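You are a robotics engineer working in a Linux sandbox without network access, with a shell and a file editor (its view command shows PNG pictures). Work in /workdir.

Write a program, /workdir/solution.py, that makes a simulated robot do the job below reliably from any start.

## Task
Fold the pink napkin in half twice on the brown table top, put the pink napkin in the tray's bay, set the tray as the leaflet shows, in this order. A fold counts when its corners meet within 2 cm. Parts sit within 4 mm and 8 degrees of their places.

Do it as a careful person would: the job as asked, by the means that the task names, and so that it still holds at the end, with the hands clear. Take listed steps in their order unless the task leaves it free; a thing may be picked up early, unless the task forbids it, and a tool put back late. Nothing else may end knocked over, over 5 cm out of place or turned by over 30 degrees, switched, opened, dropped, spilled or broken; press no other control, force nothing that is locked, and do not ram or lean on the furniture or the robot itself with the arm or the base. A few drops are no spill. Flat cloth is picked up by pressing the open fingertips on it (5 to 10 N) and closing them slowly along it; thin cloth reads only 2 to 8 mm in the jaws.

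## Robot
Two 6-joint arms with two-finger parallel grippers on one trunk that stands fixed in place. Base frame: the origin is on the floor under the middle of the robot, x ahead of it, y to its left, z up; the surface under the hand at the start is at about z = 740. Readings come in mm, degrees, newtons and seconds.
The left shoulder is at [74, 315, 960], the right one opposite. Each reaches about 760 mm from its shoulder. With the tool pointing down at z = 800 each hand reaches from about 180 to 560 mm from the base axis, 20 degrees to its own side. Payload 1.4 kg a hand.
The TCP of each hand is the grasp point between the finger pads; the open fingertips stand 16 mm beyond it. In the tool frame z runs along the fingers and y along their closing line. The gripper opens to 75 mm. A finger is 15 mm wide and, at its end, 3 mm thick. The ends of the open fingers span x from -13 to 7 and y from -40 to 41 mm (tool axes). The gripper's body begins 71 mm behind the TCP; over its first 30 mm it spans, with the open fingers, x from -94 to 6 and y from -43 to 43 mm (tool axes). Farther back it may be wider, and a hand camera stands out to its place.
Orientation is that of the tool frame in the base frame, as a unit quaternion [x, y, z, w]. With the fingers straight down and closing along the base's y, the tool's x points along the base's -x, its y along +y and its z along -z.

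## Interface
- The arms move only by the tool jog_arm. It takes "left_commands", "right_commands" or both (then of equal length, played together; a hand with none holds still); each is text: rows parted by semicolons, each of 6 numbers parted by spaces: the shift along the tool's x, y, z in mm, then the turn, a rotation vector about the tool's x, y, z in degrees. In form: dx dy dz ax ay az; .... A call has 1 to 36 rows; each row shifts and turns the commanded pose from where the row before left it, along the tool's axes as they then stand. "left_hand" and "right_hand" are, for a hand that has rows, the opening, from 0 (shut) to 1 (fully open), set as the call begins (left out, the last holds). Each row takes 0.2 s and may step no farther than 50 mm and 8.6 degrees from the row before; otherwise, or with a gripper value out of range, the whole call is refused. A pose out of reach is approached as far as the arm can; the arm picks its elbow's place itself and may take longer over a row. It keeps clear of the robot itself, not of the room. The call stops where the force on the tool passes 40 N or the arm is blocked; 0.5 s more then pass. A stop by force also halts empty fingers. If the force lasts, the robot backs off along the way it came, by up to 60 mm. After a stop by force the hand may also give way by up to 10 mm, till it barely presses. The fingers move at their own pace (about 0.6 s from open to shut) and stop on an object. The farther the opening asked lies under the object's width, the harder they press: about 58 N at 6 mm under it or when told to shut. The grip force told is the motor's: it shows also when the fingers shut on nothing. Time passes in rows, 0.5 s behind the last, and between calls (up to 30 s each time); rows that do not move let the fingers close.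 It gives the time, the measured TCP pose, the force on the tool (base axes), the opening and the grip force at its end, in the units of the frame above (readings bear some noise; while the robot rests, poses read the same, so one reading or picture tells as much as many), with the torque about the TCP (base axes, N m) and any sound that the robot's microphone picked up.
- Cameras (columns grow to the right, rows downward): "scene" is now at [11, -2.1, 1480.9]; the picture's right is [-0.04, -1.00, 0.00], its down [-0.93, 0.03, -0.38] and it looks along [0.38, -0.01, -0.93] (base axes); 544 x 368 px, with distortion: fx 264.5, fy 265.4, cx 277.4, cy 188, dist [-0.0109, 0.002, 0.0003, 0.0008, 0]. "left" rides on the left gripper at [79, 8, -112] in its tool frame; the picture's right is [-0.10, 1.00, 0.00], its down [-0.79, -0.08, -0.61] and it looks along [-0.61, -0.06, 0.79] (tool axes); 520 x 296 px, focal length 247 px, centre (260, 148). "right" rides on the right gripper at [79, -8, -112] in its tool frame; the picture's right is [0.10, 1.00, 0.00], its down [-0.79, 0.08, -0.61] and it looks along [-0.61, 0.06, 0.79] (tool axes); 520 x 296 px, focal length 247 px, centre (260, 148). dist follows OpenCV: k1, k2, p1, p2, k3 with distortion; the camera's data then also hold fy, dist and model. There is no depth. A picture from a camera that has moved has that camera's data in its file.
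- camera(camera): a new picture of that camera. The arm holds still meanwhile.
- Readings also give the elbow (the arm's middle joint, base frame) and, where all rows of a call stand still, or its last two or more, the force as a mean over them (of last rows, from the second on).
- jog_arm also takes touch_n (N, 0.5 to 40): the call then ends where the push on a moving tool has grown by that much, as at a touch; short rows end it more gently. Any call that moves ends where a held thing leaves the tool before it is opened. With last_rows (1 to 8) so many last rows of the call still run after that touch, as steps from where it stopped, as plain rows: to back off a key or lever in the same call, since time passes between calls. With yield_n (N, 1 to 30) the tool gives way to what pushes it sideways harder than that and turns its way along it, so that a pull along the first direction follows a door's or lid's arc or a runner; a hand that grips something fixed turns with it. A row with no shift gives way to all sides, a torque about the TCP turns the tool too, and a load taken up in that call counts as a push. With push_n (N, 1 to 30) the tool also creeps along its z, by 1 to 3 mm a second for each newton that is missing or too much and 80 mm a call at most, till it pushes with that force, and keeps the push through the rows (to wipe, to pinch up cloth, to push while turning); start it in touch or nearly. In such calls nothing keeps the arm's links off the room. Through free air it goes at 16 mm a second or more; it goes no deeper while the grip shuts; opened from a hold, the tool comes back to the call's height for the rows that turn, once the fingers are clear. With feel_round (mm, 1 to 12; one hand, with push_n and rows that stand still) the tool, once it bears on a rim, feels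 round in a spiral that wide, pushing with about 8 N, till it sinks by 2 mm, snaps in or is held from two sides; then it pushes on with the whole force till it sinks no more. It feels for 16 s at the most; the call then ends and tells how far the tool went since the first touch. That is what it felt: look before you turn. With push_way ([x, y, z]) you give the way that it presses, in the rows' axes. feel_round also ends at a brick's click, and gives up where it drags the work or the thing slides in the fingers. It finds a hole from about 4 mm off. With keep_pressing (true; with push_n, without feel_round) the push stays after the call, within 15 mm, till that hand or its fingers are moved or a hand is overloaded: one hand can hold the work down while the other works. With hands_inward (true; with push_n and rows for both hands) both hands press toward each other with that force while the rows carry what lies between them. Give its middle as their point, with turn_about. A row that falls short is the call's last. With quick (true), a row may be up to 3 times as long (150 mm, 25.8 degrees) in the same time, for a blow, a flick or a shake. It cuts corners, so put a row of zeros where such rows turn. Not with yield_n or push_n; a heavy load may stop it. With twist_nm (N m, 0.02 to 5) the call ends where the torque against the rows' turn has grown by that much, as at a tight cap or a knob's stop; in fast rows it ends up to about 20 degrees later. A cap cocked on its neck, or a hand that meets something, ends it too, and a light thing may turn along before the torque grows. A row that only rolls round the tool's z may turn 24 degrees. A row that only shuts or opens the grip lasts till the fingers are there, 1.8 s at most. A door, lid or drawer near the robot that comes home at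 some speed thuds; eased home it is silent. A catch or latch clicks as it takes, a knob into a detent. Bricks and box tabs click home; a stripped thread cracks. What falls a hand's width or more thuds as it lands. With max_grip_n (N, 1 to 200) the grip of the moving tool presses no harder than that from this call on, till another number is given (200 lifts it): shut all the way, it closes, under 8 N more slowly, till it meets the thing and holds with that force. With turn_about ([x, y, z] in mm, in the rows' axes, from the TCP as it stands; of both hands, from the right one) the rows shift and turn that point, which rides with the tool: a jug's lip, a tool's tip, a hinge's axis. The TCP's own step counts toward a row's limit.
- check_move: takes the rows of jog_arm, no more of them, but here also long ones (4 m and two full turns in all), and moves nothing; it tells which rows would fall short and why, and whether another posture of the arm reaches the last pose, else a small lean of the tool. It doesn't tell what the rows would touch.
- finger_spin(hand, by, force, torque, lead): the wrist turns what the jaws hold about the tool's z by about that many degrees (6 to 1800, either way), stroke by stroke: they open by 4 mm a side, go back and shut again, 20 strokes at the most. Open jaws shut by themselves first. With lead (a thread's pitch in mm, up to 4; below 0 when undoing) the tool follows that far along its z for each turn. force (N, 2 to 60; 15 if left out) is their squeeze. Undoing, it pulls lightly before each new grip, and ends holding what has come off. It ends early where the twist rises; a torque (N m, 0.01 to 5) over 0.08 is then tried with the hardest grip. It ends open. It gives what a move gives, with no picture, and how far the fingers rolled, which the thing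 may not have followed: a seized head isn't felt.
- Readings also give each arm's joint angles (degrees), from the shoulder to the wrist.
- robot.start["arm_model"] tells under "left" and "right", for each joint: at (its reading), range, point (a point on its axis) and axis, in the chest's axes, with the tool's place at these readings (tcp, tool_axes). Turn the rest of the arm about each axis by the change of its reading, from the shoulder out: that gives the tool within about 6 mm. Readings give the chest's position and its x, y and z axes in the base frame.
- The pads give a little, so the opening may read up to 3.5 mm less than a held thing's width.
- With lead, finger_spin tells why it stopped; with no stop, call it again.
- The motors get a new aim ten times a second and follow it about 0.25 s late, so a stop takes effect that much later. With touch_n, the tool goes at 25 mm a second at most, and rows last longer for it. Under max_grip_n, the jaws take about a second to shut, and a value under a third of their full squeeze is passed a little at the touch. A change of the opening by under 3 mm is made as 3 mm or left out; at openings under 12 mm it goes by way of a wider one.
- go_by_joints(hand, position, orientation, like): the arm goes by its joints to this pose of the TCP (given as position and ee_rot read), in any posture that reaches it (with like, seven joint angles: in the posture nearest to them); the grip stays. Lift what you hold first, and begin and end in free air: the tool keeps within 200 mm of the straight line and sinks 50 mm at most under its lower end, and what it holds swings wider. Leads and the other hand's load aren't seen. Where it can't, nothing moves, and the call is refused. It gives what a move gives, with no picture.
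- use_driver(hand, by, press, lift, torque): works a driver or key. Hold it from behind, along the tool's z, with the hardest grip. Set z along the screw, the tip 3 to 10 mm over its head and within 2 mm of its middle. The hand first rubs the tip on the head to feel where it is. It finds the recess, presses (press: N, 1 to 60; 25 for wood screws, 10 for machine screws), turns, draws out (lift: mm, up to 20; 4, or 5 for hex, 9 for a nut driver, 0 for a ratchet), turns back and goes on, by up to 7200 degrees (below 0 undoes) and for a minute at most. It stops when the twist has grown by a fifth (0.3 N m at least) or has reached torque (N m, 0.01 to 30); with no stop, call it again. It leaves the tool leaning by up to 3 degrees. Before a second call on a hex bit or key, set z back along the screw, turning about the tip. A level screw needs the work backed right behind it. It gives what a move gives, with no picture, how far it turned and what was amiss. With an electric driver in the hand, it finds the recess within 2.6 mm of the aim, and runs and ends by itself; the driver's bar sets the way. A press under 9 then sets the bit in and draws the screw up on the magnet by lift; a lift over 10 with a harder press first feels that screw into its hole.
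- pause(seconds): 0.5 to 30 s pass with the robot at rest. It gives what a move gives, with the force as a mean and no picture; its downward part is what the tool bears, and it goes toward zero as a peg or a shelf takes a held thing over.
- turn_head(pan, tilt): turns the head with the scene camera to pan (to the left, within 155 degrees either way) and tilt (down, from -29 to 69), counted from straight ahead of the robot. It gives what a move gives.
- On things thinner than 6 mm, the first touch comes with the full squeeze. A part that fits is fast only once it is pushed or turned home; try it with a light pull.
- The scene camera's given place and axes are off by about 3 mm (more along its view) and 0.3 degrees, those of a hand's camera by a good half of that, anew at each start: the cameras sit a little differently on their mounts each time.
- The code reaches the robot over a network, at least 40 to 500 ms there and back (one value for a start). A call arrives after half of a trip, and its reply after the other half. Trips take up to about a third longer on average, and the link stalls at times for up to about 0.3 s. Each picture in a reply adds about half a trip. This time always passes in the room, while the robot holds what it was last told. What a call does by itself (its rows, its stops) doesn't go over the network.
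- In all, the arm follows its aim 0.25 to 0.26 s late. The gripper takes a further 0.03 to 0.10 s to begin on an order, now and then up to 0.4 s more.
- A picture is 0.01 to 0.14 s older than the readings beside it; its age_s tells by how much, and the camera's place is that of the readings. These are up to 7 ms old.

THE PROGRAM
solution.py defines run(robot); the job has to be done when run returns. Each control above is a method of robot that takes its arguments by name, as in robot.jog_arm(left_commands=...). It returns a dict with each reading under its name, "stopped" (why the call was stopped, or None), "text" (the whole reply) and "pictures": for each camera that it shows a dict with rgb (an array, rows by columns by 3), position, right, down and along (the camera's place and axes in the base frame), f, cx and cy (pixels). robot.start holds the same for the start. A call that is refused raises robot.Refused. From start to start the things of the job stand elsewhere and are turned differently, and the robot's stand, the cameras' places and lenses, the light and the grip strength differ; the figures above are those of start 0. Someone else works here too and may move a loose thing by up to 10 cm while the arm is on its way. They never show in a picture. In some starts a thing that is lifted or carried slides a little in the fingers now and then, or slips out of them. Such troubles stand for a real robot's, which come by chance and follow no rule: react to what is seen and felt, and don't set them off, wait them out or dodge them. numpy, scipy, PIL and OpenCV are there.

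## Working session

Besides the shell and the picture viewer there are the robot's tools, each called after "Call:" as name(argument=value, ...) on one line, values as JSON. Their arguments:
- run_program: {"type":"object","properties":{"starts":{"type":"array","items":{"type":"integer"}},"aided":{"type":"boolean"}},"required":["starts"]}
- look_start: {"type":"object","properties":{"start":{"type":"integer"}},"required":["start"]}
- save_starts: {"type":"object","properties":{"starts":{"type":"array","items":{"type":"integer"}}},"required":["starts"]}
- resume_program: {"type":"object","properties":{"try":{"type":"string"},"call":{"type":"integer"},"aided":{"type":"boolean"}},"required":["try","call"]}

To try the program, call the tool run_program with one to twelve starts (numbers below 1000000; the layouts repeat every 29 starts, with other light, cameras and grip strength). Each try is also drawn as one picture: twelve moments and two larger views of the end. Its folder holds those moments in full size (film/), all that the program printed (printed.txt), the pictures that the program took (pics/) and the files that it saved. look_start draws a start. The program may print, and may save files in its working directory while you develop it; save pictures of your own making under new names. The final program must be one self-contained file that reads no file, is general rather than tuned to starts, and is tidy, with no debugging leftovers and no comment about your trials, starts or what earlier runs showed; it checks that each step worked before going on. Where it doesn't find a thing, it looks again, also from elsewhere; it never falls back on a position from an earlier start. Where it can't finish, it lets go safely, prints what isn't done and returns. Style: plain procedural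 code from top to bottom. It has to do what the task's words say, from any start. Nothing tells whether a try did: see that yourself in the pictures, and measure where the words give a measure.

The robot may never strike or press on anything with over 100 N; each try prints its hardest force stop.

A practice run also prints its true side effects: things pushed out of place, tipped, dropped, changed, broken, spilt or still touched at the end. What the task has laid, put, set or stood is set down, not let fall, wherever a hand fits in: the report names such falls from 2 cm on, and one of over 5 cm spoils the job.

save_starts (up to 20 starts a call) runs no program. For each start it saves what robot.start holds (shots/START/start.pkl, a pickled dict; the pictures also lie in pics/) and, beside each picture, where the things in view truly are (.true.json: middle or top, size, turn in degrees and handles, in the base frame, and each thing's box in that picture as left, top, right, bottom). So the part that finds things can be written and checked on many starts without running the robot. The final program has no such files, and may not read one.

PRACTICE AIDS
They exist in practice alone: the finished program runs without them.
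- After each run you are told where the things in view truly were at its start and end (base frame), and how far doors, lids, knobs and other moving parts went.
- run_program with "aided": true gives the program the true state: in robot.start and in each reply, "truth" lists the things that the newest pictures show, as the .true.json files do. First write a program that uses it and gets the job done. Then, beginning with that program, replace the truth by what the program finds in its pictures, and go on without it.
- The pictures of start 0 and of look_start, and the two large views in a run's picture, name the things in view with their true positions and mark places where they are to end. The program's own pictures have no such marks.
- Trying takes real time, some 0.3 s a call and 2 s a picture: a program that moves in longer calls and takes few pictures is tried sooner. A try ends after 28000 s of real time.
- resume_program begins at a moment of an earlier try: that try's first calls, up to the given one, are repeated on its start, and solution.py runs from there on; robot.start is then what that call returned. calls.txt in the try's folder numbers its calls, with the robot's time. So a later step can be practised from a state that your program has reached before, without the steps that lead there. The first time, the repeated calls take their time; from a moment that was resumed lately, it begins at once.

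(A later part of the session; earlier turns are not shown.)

```bash
cd /workdir/dev; cat src/60_main.py; cat src/30_vision.py
```

```text
# ---------------------------------------------------------------- the job

def put_aside(hand):
    """Set the load down on the table, at a spot where the hand has room."""
    load = ARM[hand].load
    if foot(hand)[2] < TABLE + 110 and ground_at(foot(hand)[None])[0]:
        glide(hand, raised(tool(hand), TABLE + 115 - 55 * (load.kind != 'rose') - foot(hand)[2]), 6, free=False)
    spots = np.vstack([free_spots(load.thing, relay_point())[:4], free_spots(load.thing, foot(hand), 200)[:4]])
    for goals in [shift(spots)] * (load.kind != 'rose') + [lying_poses(load.thing, spots)]:
        tools, rating, _ = best_poses(hand, load.thing, goals, inv(load.pose), load.width + 8, [12, 25])
        if rating.max(initial=0) > 0:
            return set_down(hand, tools[rating.argmax()] @ load.pose)
    raise Mishap('there is no place for the %s' % load.kind)


def free_hands():
    """After a mishap: set down what is still held, and take both hands up."""
    for arm in ARM.values():
        arm.push = np.zeros(3)
        if arm.load and not holds_load(arm):
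            arm.load = None
    for hand, arm in ARM.items():
        if arm.load:
            put_aside(hand)
        elif 1 < arm.width < 14 and arm.squeeze > 5 and fingertips(hand)[2] > TABLE + 50:
            glide(hand, raised(tool(hand), TABLE + 40 - fingertips(hand)[2]), 9, free=False)
    for hand, arm in ARM.items():
        if tool(hand)[2, 3] < TABLE + 220:
            let_go(hand, 16)
    park_both()


def persist(action, attempts=5):
    """Do a step, and try it again after a mishap."""
    for attempt in range(attempts):
        try:
            if attempt:
                free_hands()
                survey(anew=attempt % 2 == 0)
            return action()
        except Mishap as mishap:
            print('A mishap: %s.' % mishap)
            dbg('MISHAP', mishap)  # DEV
            last = mishap
    raise last


def with_room(cloth_step):
    """A step on the napkin that clears more of the table wherever the hands lack room."""
    def action():
        for margin in (30, 55, 85):
            try:
                clear_around_napkin(margin)
                return cloth_step()
            except Crowded as crowded:
                dbg('CROWDED', margin)  # DEV
                last = crowded
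        raise last
    return action


def get_ready():
    """Find everything on the table, and the errors of both arms."""
    start_arms(WORLD.robot.start)
    rise_from_start()
    for pan, tilt in ((0, 60), (-10, 64), (8, 56), (0, 67)):
        take_readings(WORLD.robot.turn_head(pan=pan, tilt=tilt))
        scene = look('scene')
        if find_fittings(scene):
            break
    else:
        raise Mishap('the tray is not to be seen')
    find_things([scene], [])
    for hand in SIDE:
        if not any(calibrate(hand, find_napkin()) for _ in range(3)):
            raise Mishap('the %s camera does not agree with the head camera' % hand)
        if hand == 'left':
            survey(anew=True)


def run(robot):
    WORLD.robot = robot
    jobs = [('turn the napkin over', with_room(turn_napkin_over)), ('fold it', with_room(first_fold)),
            ('fold it again', second_fold), ('put it in the bay', put_napkin_in_bay)]
    jobs += [('set the ' + step.kind, lambda step=step: set_part(step)) for step in STEPS]
    done = 0
    try:
        get_ready()
        checkpoint(0)  # DEV
        for _, action in jobs:
            persist(action)
            done += 1
            checkpoint(done)  # DEV
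    except Mishap as mishap:
        print('Stopped, because %s. Not done: %s.' % (mishap, ', '.join(name for name, _ in jobs[done:])))
    for _ in range(3):
        try:
            return free_hands()
        except Mishap as mishap:
            print('A mishap while letting go: %s.' % mishap)

# ---------------------------------------------------------------- pictures

def camera_pose(view, errors):
    return true_pose(view.camera, view.joints, errors) @ shift(errors[9:]) @ view.mount


def project(view, points, pose=None):
    local = carried(inv(view.pose if pose is None else pose), points.reshape(-1, 3))
    flat = local[:, :2] / np.maximum(local[:, 2:], 1)
    flat = flat * (1 + view.bulge * np.minimum((flat ** 2).sum(1, keepdims=True), 3))
    return (flat * view.focal + view.centre).reshape(points.shape[:-1] + (2,))


def on_plane(view, pixels, height, pose=None):
    """Where the rays of these pixels meet a level plane."""
    pose = view.pose if pose is None else pose
    flat = (pixels - view.centre) / view.focal
    flat = flat / (1 + view.bulge * (flat ** 2).sum(-1, keepdims=True))
    rays = flat @ pose[:3, :2].T + pose[:3, 2]
    return place_of(pose) + rays * (height - pose[2, 3]) / np.minimum(rays[..., 2:], -0.02)


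def sample(image, pixels, outside=0.0):
    count = pixels.size // 2
    grid = np.resize(pixels.astype(np.float32), (count // 1000 + 1, 1000, 2))
    values = cv2.remap(image.astype(np.float32), grid, None, cv2.INTER_LINEAR,
                       borderMode=cv2.BORDER_CONSTANT, borderValue=(outside,) * 4)
    return values.reshape((-1,) + image.shape[2:])[:count].reshape(pixels.shape[:-1] + image.shape[2:])


def covered(view, point_sets, grow=0):
    """The mask of the convex hulls of these point sets."""
    mask = np.zeros(view.rgb.shape[:2], np.uint8)
    for points in point_sets:
        pixels = np.clip(project(view, points), -3000, 3000).round().astype(np.int32)
        cv2.fillConvexPoly(mask, cv2.convexHull(pixels), 1)
    return cv2.dilate(mask, np.ones((2 * grow + 1,) * 2, np.uint8)) > 0


def look(camera):
    """A picture with its camera's true pose and a mask of what the own fingers hide."""
    raw = WORLD.robot.camera(camera=camera)['pictures'][camera]
    pose = shift(raw['position'])
    pose[:3, :3] = np.transpose([raw['right'], raw['down'], raw['along']])
    view = Record(camera=camera, rgb=np.asarray(raw['rgb'], np.float32), pose=pose,
                  focal=np.array([raw['f'], raw.get('fy', raw['f'])]),
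                  centre=np.array([raw['cx'], raw['cy']]), bulge=raw.get('dist', [0])[0])
    view.hidden = np.zeros(view.rgb.shape[:2], bool)
    if camera in ARM:
        arm = ARM[camera]
        view.joints, view.mount = arm.joints, inv(chain(camera, arm.joints)[-1]) @ pose
        view.pose = camera_pose(view, arm.errors)
        fingers = [finger_points(arm.width, side) for side in (1, -1)]
        pieces = [points[abs(points[:, 2] - z) < 7] for points in fingers for z in FINGER[1:, 0] + 6]
        pieces.append(np.array(list(product((-88, 8), (-50, 50), (-62, -90)))))
        view.hidden = covered(view, [carried(tool(camera), points) for points in pieces], 5)
    for hand in set(SIDE) - {camera}:
        points, radii = body_points(hand, tool(hand), ARM[hand].width)
        depths = carried(inv(view.pose), points)[:, 2]
        mask = view.hidden.astype(np.uint8)
        for pixel, radius, depth in zip(project(view, points), radii + 7, depths):
            if depth > 40:
                cv2.circle(mask, tuple(int(v) for v in pixel), int(radius * view.focal[0] / depth), 1, -1)
        view.hidden = mask > 0
    return view


def find_edges(view, image, pixels, normals, reach, blocked=None, rising=None):
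    """Along each normal, where the image rises most steeply, and by how much a pixel.

    In an image of several planes any change counts, except at the pixels marked as rising.
    """
    steps = np.arange(-reach - 0.5, reach + 0.51, 0.25)
    spots = pixels[:, None] + steps[:, None] * normals[:, None]
    values = sample(image, spots)
    slopes = values[:, 4:] - values[:, :-4]
    if image.ndim == 3:
        slopes = np.where(rising[:, None], slopes.sum(-1), norm(slopes, axis=-1))
    best = slopes.argmax(1)
    good = sample(view.hidden if blocked is None else blocked, spots, 1.0).max(1) == 0
    good &= (best > 0) & (best < slopes.shape[1] - 1)
    return pixels + steps[2:-2][best, None] * normals, slopes.max(1) * good


def tints(view, blur=0.8):
    """Log ratios of red to green and of blue to green, and the log brightness."""
    logs = np.log(cv2.GaussianBlur(view.rgb, (0, 0), blur) + 4)
    return np.dstack([logs[..., 0] - logs[..., 1], logs[..., 2] - logs[..., 1], logs.mean(-1)])


# ---------------------------------------------------------------- the napkin's outline

def true_tints(view):
    """Tints against the robot's own grey, which fills the foot of every picture."""
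    colours = tints(view)
    return np.moveaxis(colours - np.median(colours[-30:, 200:320], (0, 1)), -1, 0)


def napkin_mask(view):
    red, blue, bright = true_tints(view)
    pink = (red + blue > 0.14) & (blue > -0.07) & (red > 0.07) & (red < 0.62) & (bright > 0.2) & ~view.hidden
    pink = cv2.morphologyEx(pink.astype(np.uint8), cv2.MORPH_OPEN, np.ones((3, 3)))
    count, labels, stats, _ = cv2.connectedComponentsWithStats(pink, connectivity=4)
    sizes = stats[1:, cv2.CC_STAT_AREA]
    return np.isin(labels, 1 + np.flatnonzero(sizes > max(150, 0.08 * sizes.max(initial=0))))


def napkin_edge(view):
    """Pixels along the napkin's outline, in order. Seen from the head, the arms may cross it."""
    mask = napkin_mask(view)
    contours = cv2.findContours(mask.astype(np.uint8), cv2.RETR_EXTERNAL, cv2.CHAIN_APPROX_NONE)[0]
    if not contours:
        return np.zeros((0, 2))
    pixels = np.vstack(contours)[:, 0].astype(float)
    rise = np.gradient(cv2.GaussianBlur(mask.astype(np.float32), (0, 0), 2))
    inward = unit(sample(np.dstack(rise[::-1]), pixels))
    image = cv2.GaussianBlur(view.rgb[..., 0] + view.rgb[..., 2], (0, 0), 0.7)
    pixels, steep = find_edges(view, image, pixels, inward, 3)
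    red, blue, _ = true_tints(view)
    on_wood = sample(red - blue, pixels - 3 * inward) > 0.17
    at_edge = gap_to_edge(on_plane(view, pixels, TABLE)) < 25
    return pixels[(steep > 0.35 * np.percentile(steep, 80) + 3) & (on_wood | at_edge | (view.camera in ARM))]


# ---------------------------------------------------------------- calibration

def outline_field(outline):
    """A function that gives the signed distance of points from a closed outline."""
    middle = outline.mean(0)[:2]
    mask = np.zeros((1400, 1400), np.uint8)
    cv2.fillPoly(mask, [((outline[:, :2] - middle) * 32 + 700 * 16).round().astype(np.int32)], 1, shift=4)
    field = cv2.distanceTransform(1 - mask, cv2.DIST_L2, 0) - cv2.distanceTransform(mask, cv2.DIST_L2, 0)
    field = cv2.GaussianBlur(field.astype(float) / 2, (0, 0), 4)
    return lambda points: map_coordinates(
        field, ((points[:, :2] - middle) * 2 + 700).T[::-1], order=1, mode='nearest')


def fit_errors(hand, views, outline):
    """Fit the arm's errors so that its views of the napkin agree with the head camera's.

    The head camera's outline is coarse, so it may swell as a whole and at each of some knots.
    """
    field, middle, knots = outline_field(outline), outline.mean(0), np.arange(0, 360, 12)
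    spread = np.r_[np.full(6, 3.0), 6, 6, 4, np.full(3, 1.7), 2.0, np.full(len(knots), 0.8)]

    def misses(guess):
        gaps = []
        for view in views:
            points = on_plane(view, view.edge, TABLE + 1.5, camera_pose(view, guess[:12]))
            swell = guess[12] + np.interp(heading(points - middle), knots, guess[13:], period=360)
            sharpness = 100 * (view.pose[2, 3] - TABLE) / ((points - place_of(view.pose)) ** 2).sum(1)
            gaps.append((field(points) - swell) * sharpness)
        return np.r_[np.concatenate(gaps), 0.4 * guess / spread]

    guess = np.zeros(len(spread))
    for scale in (10, 3, 1, 0.3):
        guess = least_squares(lambda g: soften(misses(g), scale, len(spread)), guess,
                              x_scale=spread, ftol=1e-3, max_nfev=25).x
    return guess[:12], 3 * np.median(abs(misses(guess)[:-len(spread)]))


def soften(misses, scale, priors=0):
    """Residuals whose squares give a Cauchy loss; the last ones, the priors, stay as they are."""
    soft = np.sign(misses) * scale * np.sqrt(np.log1p((misses / scale) ** 2))
    return np.where(np.arange(len(misses)) < len(misses) - priors, soft, misses)


def peek(hand, target, yaw=0, pitch=5, roll=0, distance=360, room=45, slant=31):
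    """A picture from about this side that has the target at a slant to the fingers."""
    tries = np.array(list(product((0, -20, 20, -45, 45), (0, 10, 20, 30, 45, -10), (0, 50, 100, 160, -40))))
    back = CAMERA + (distance + tries[:, 2:]) * turn(Y, -slant)[:3, 2]
    poses = tool_pose(target, bearing(hand, target) + yaw + tries[:, 0], pitch + tries[:, 1], roll) @ shift(-back)
    cost = abs(tries) @ [1, 1, 0.2]
    usable = (clearance(hand, poses) > room) & (leeway(hand, poses) > 7)
    for pose in poses[usable][cost[usable].argsort()][:3]:
        if travel(hand, pose, rooms=(room, 0.7 * room), **{hand + '_hand': 1.0}):
            return look(hand)
    return None


def calibrate(hand, outline):
    """Find the arm's errors from pictures of the flat napkin."""
    middle, views = (outline.max(0) + outline.min(0)) / 2, []
    for side in ((0, 5, 0), (45, 25, 0), (0, 35, 0), (-45, 25, 0), (0, 15, -60), (0, -15, 0), (0, 15, 60)):
        view = peek(hand, middle, *side)
        if view:
            view.edge = napkin_edge(view)[::3]
            views += [view] * (len(view.edge) > 40)
    if len(views) < 4:
        return False
    ARM[hand].errors, miss = fit_errors(hand, views, outline)
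    dbg('cal', hand, len(views), ARM[hand].errors, 'miss %.2f' % miss)  # DEV
    return miss < 1.5
```

```bash
cd /workdir/dev; cat src/34_find.py src/36_things.py
```

```text
# ---------------------------------------------------------------- table, leaflet and tray

def cells(low, high, size):
    """The middles of a grid on the table, indexed by x and y."""
    x, y = np.meshgrid(*(np.arange(a, b + 0.01, size) for a, b in zip(low, high)), indexing='ij')
    return np.dstack([x, y, np.full_like(x, TABLE)])


def match_shape(view, image, height, shape, yaws):
    """The level pose at which the image is highest within a shape and lowest around it."""
    grid, patch = cells((100, -750), (1060, 750), 4), cells((-280, -280), (280, 280), 4)
    photo = sample(image, project(view, grid + height * UP), float(np.median(image)))
    found = []
    for yaw in yaws:
        inside, outside = shape(*np.moveaxis(carried(turn(Z, -yaw), patch)[..., :2], -1, 0))
        score = cv2.filter2D(photo, -1, inside / inside.sum() - outside / outside.sum())
        score = score[40:-40, 40:-100]
        found.append((score.max(), yaw, grid[40:-40, 40:-100].reshape(-1, 3)[score.argmax()]))
    score, yaw, point = max(found, key=lambda entry: entry[0])
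    return shift(point) @ turn(Z, yaw), score


def find_table(view, warmth):
    """The middle of the table's top. Its front face shows as well, which adds a little to it."""
    grid = cells((40, -1000), (1240, 1000), 4)
    beyond = (abs(cells(-TABLE_HALF - 20, TABLE_HALF + 20, 4)[..., :2]) - TABLE_HALF).max(-1)
    inside, outside = (beyond < 0) & (beyond > -24), beyond > 0
    photo = sample(warmth, project(view, grid), float(np.median(warmth)))
    score = cv2.filter2D(photo, -1, inside / inside.sum() - outside / outside.sum(),
                         borderType=cv2.BORDER_REPLICATE)
    return grid.reshape(-1, 3)[score.argmax()] + [6, 0, 0]


def leaflet_shape(x, y):
    """The white foot of the leaflet, whose frame lies in the middle of its front edge."""
    inside = (x > 0) & (x < 70) & (abs(y) < 205) & ((x < 20) | (abs(y) > 170))
    return inside, ((x < 0) & (x > -20) & (abs(y) < 210)) | ((x > 0) & (x < 70) & (abs(abs(y) - 255) < 25))


def tray_shape(x, y):
    beyond = np.maximum(abs(x) - TRAY_HALF[0], abs(y) - TRAY_HALF[1])
    hole = np.any([np.hypot(x - HOLE_X, y - at) < radius for at, radius in HOLES.values()], 0)
    return (beyond < 0) & ((beyond > -30) | (x > RAIL_FRONT)) & ~hole, ((beyond > 8) & (beyond < 32)) | hole


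def rail_edges():
    """Points on the edges of the rail's top in the tray's frame, and the way into the wood."""
    around, across, along = level(np.arange(0, 360, 7.5)), np.linspace(-125, 125, 50), np.linspace(70, 135, 16)
    edges = [([HOLE_X, at, 0] + radius * around, around) for at, radius in HOLES.values()]
    edges += [(np.c_[0 * across + x, across, 0 * across], [way, 0, 0])
              for x, way in ((RAIL_FRONT, 1), (TRAY_HALF[0], -1))]
    edges += [(np.c_[along, 0 * along + side * TRAY_HALF[1], 0 * along], [0, -side, 0]) for side in (1, -1)]
    return (np.vstack([points for points, _ in edges]) + RAIL_TOP * UP,
            np.vstack([np.broadcast_to(way, points.shape) for points, way in edges]))


def picture_normals(view, points, ways, tangents):
    """Unit vectors in the picture across an edge, toward the side that ways points to."""
    pixels = project(view, points)
    across = unit(project(view, points + 0.3 * tangents) - pixels)[..., ::-1] * [1, -1]
    return across * np.sign((across * (project(view, points + 0.3 * ways) - pixels)).sum(-1, keepdims=True))


def fit_tray(view, pose, blocked=None):
    """Refine the tray's pose by the edges of its rail. Also gives how many edge points agree."""
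    points, ways = rail_edges()
    image = cv2.GaussianBlur(100 * np.log(view.rgb[..., :2].mean(-1) + 10), (0, 0), 0.7)
    spread, change = np.array([8, 8, 3, 0.7, 0.7, 3]), np.zeros(6)
    pivot = shift([HOLE_X, 0, RAIL_TOP])
    scale = view.focal[0] / norm(place_of(pose @ pivot) - place_of(view.pose))

    def moved(step):
        return pose @ pivot @ step_pose(step) @ inv(pivot)

    for reach in np.maximum(np.array([10, 7, 4, 2.5, 1.5]) * scale, 1.5):
        now = moved(change)
        spots, inward = carried(now, points), ways @ now[:3, :3].T
        normals = picture_normals(view, spots, inward, np.cross(inward, UP))
        found, steep = find_edges(view, image, project(view, spots), normals, reach, blocked)
        good = steep > 2.5

        def misses(step):
            return ((project(view, carried(moved(step), points)) - found) * normals).sum(1)[good]

        change = least_squares(lambda step: soften(np.r_[misses(step), step / spread], reach / 5, 6), change).x
    return moved(change), int((abs(misses(change)) < 0.6).sum())


def levelled(pose):
    return shift([*place_of(pose)[:2], TABLE]) @ turn(Z, heading(pose[:3, 0]))


def find_fittings(view):
    """Table, leaflet and tray in a picture of the head camera."""
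    red, blue, bright = np.moveaxis(tints(view), -1, 0)
    WORLD.table = find_table(view, np.clip(red, 0.05, 0.25) - 0.1 * np.clip(bright, 4.2, 5.2))
    WORLD.leaflet, white = match_shape(view, bright - 2 * abs(red), 0, leaflet_shape, range(-24, 25, 3))
    yellow = np.maximum(red / 2 - blue, np.median((red / 2 - blue)[80:180, 140:400]))
    tray, oak = match_shape(view, yellow + 0.1 * bright, 24, tray_shape, range(-24, 25, 3))
    tray, agree = fit_tray(view, tray)
    WORLD.tray = levelled(tray)
    dbg('fittings', WORLD.table, 'leaf', pose_step(WORLD.leaflet)[[0, 1, 5]], '%.2f' % white, 'tray', pose_step(WORLD.tray)[[0, 1, 5]], '%.2f' % oak, agree)  # DEV
    return agree > 100


def find_hole(view, centre, radius):
    """Where the rim of a dark hole lies on the level of this point, and how much of it shows."""
    bright, around = cv2.GaussianBlur(view.rgb.mean(-1), (0, 0), 0.8), level(np.arange(0, 360, 3))

    def across_rim(image, centres, band):
        rings = radius + band * np.array([-1, 1])[:, None, None, None]
        return sample(image, project(view, centres[:, None] + rings * around), 1.0)

    centres = centre + cells((-14, -14), (14, 14), 1).reshape(-1, 3) - TABLE * UP
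    inside, outside = np.log(across_rim(bright, centres, 1.3) + 10)
    rise = np.clip(outside - inside, -0.4, 0.4) * (across_rim(view.hidden, centres, 1.3).max(0) == 0)
    best = rise.sum(1).argmax()
    shown = rise[best] > 0.2
    centres = centres[best] + cells((-1.5, -1.5), (1.5, 1.5), 0.1).reshape(-1, 3) - TABLE * UP
    inside, outside = across_rim(bright, centres, 0.6)
    return centres[(outside - inside)[:, shown].sum(1).argmax()], shown.mean()


# ---------------------------------------------------------------- the round things' outlines

# Circles that show on a thing, besides its foot, as (height, radius). The first is its mouth.
RINGS = {'flute': [(118, 19.3)], 'sleeve': [(44, 27.5)], 'vase': [(84, 6.3)],
         'bottle': [(184, 13.4), (130, 15.6)], 'rose': [(108, 16.5)], 'block': []}


def in_sight(view, points, but=None):
    """Whether nothing that stands on the table hides these points."""
    rays = points[:, None] + np.geomspace(3, 330, 26)[:, None] * unit(place_of(view.pose) - points)[:, None]
    gaps = [gap_to_thing(thing, rays) - 1 for thing in WORLD.things if thing is not but]
    behind = norm(rays - points[:, None], axis=-1) > norm(place_of(view.pose) - points, axis=-1)[:, None]
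    return ((np.min(gaps + [gap_to_fittings(rays) + 1], 0) > 0) | behind).all(1)


def outline(view, kind, pose):
    """Points of a thing's contour in its own frame, the ways along it and out of it, and its mouth."""
    eye = place_of(inv(pose) @ view.pose)
    z = np.arange(3, height_of(kind) - 1, 2.5)[:, None]
    radius, slope = radius_at(kind, z), (radius_at(kind, z + 2) - radius_at(kind, z - 2)) / 4
    cosine = (radius - slope * (z - eye[2]))[:, 0] / norm(eye[:2])
    parts = []
    for side in (1, -1):
        out = level(heading(eye) + side * np.degrees(np.arccos(np.clip(cosine, -1, 1))))
        parts.append(np.c_[radius * out + z * UP, slope * out + UP, out, 0 * z][abs(cosine) < 0.95])
    for index, (height, radius) in enumerate(RINGS[kind] + PROFILE[kind][:1]):
        out = level(np.linspace(0, 360, int(2.5 * radius + 12), endpoint=False))
        mouth = index == 0 and kind in ('flute', 'sleeve', 'vase')
        parts.append(np.c_[radius * out + height * UP, np.cross(UP, out), out, np.full(len(out), mouth)])
    parts = np.vstack(parts)
    rays = parts[:, None, :3] + np.geomspace(2, 150, 16)[:, None] * unit(eye - parts[:, :3])[:, None]
    parts = parts[(gap_to_thing(Record(kind=kind, pose=np.eye(4)), rays) > -0.3).all(1)]
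    return parts[:, :3], parts[:, 3:6], parts[:, 6:9], parts[:, 9] > 0


def colour_planes(view, blur):
    """The picture as planes in which a change of hue counts more than one of brightness."""
    logs = 100 * np.log(cv2.GaussianBlur(view.rgb, (0, 0), blur) + 15)
    return logs - 0.6 * logs.mean(-1, keepdims=True)


def edge_field(view, blur):
    """For each pixel, the doubled direction across its edge, as long as the edge is clear."""
    down, right = np.gradient(colour_planes(view, blur) * blur ** 0.8, axis=(0, 1))
    xx, yy, xy = ((a * b).sum(-1) for a, b in ((right, right), (down, down), (right, down)))
    return np.dstack([xx - yy, 2 * xy]) / (xx + yy + 9)[..., None] * ~view.hidden[..., None]


def seen_outline(view, thing, pose):
    points, along, out, mouth = outline(view, thing.kind, pose)
    spots = carried(pose, points)
    seen = in_sight(view, spots, thing)
    normals = picture_normals(view, spots, out @ pose[:3, :3].T, along @ pose[:3, :3].T)
    return points[seen], normals[seen], mouth[seen]


def edge_scores(view, thing, pose, candidates, blur):
    """How well the picture's edges follow the outline at each of some poses that lie near one pose."""
    points, normals, mouth = seen_outline(view, thing, pose)
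    if len(points) < 10:
        return np.zeros(len(candidates))
    doubled = np.c_[normals[:, 0] ** 2 - normals[:, 1] ** 2, 2 * normals.prod(1)]
    pixels = project(view, carried(candidates, points))
    scores = (sample(edge_field(view, blur), pixels) * doubled).sum(-1)
    if thing.kind != 'flute':
        own = np.max([likeness(view, colour) for colour, _, _ in BANDS[thing.kind]], 0) * ~view.hidden
        scores += (sample(own, pixels - 2 * normals) - sample(own, pixels + 2 * normals)) * ~mouth
    return scores @ (1.0 + mouth) / (len(points) + mouth.sum())


def nudged(pose, pivot, steps):
    """A pose turned and shifted in the frame of a pivot."""
    return pivot @ step_pose(steps) @ inv(pivot) @ pose


def fit_thing(views, thing, pose, spread, pivot):
    """The pose near this one at which a thing's outline lies on the edges of all pictures.

    spread tells how far it may be off along and about the pivot's axes. Also gives the share of
    the outline in sight that does lie on edges, which is nan where too little is in sight.
    """
    spread, change, rng = np.asarray(spread, float), np.zeros(6), np.random.default_rng(0)
    scales = [view.focal[0] / norm(place_of(pivot - view.pose)) for view in views]
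    for share in (1, 0.4, 0.15):
        steps = change + share * spread * rng.normal(0, 1, (1500, 6)) * (np.arange(1500) > 0)[:, None]
        score = np.mean([edge_scores(view, thing, nudged(pose, pivot, change), nudged(pose, pivot, steps),
                                     np.clip(0.22 * share * spread[:3].max() * scale, 0.8, 3.5))
                         for view, scale in zip(views, scales)], 0)
        change = steps[(score - 0.006 * ((steps / spread) ** 2).sum(1)).argmax()]
    for reach in (2.0, 1.2, 0.8):
        now, marks = nudged(pose, pivot, change), []
        for view, scale in zip(views, scales):
            points, normals, mouth = seen_outline(view, thing, now)
            if len(points):
                pixels, image = project(view, carried(now, points)), colour_planes(view, 0.7)
                found, steep = find_edges(view, image, pixels, normals, max(reach * scale, 1.5), rising=mouth)
                free = sample(view.hidden, pixels[None], 1.0)[0] == 0
                marks.append((view, points[free], normals[free], found[free], np.minimum(steep / 6, 1)[free]))

        def misses(step):
            return np.concatenate([[]] + [
                ((project(view, carried(nudged(pose, pivot, step), points)) - found) * normals).sum(1) * weight
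                for view, points, normals, found, weight in marks])

        change = least_squares(lambda step: soften(np.r_[misses(step), 1.5 * step / spread], 0.6, 6), change).x
    weights = np.concatenate([[]] + [mark[-1] for mark in marks])
    agree = ((abs(misses(change)) < 0.9 * weights) & (weights > 0.35)).sum()
    return nudged(pose, pivot, change), agree / len(weights) if len(weights) > 25 else np.nan
```

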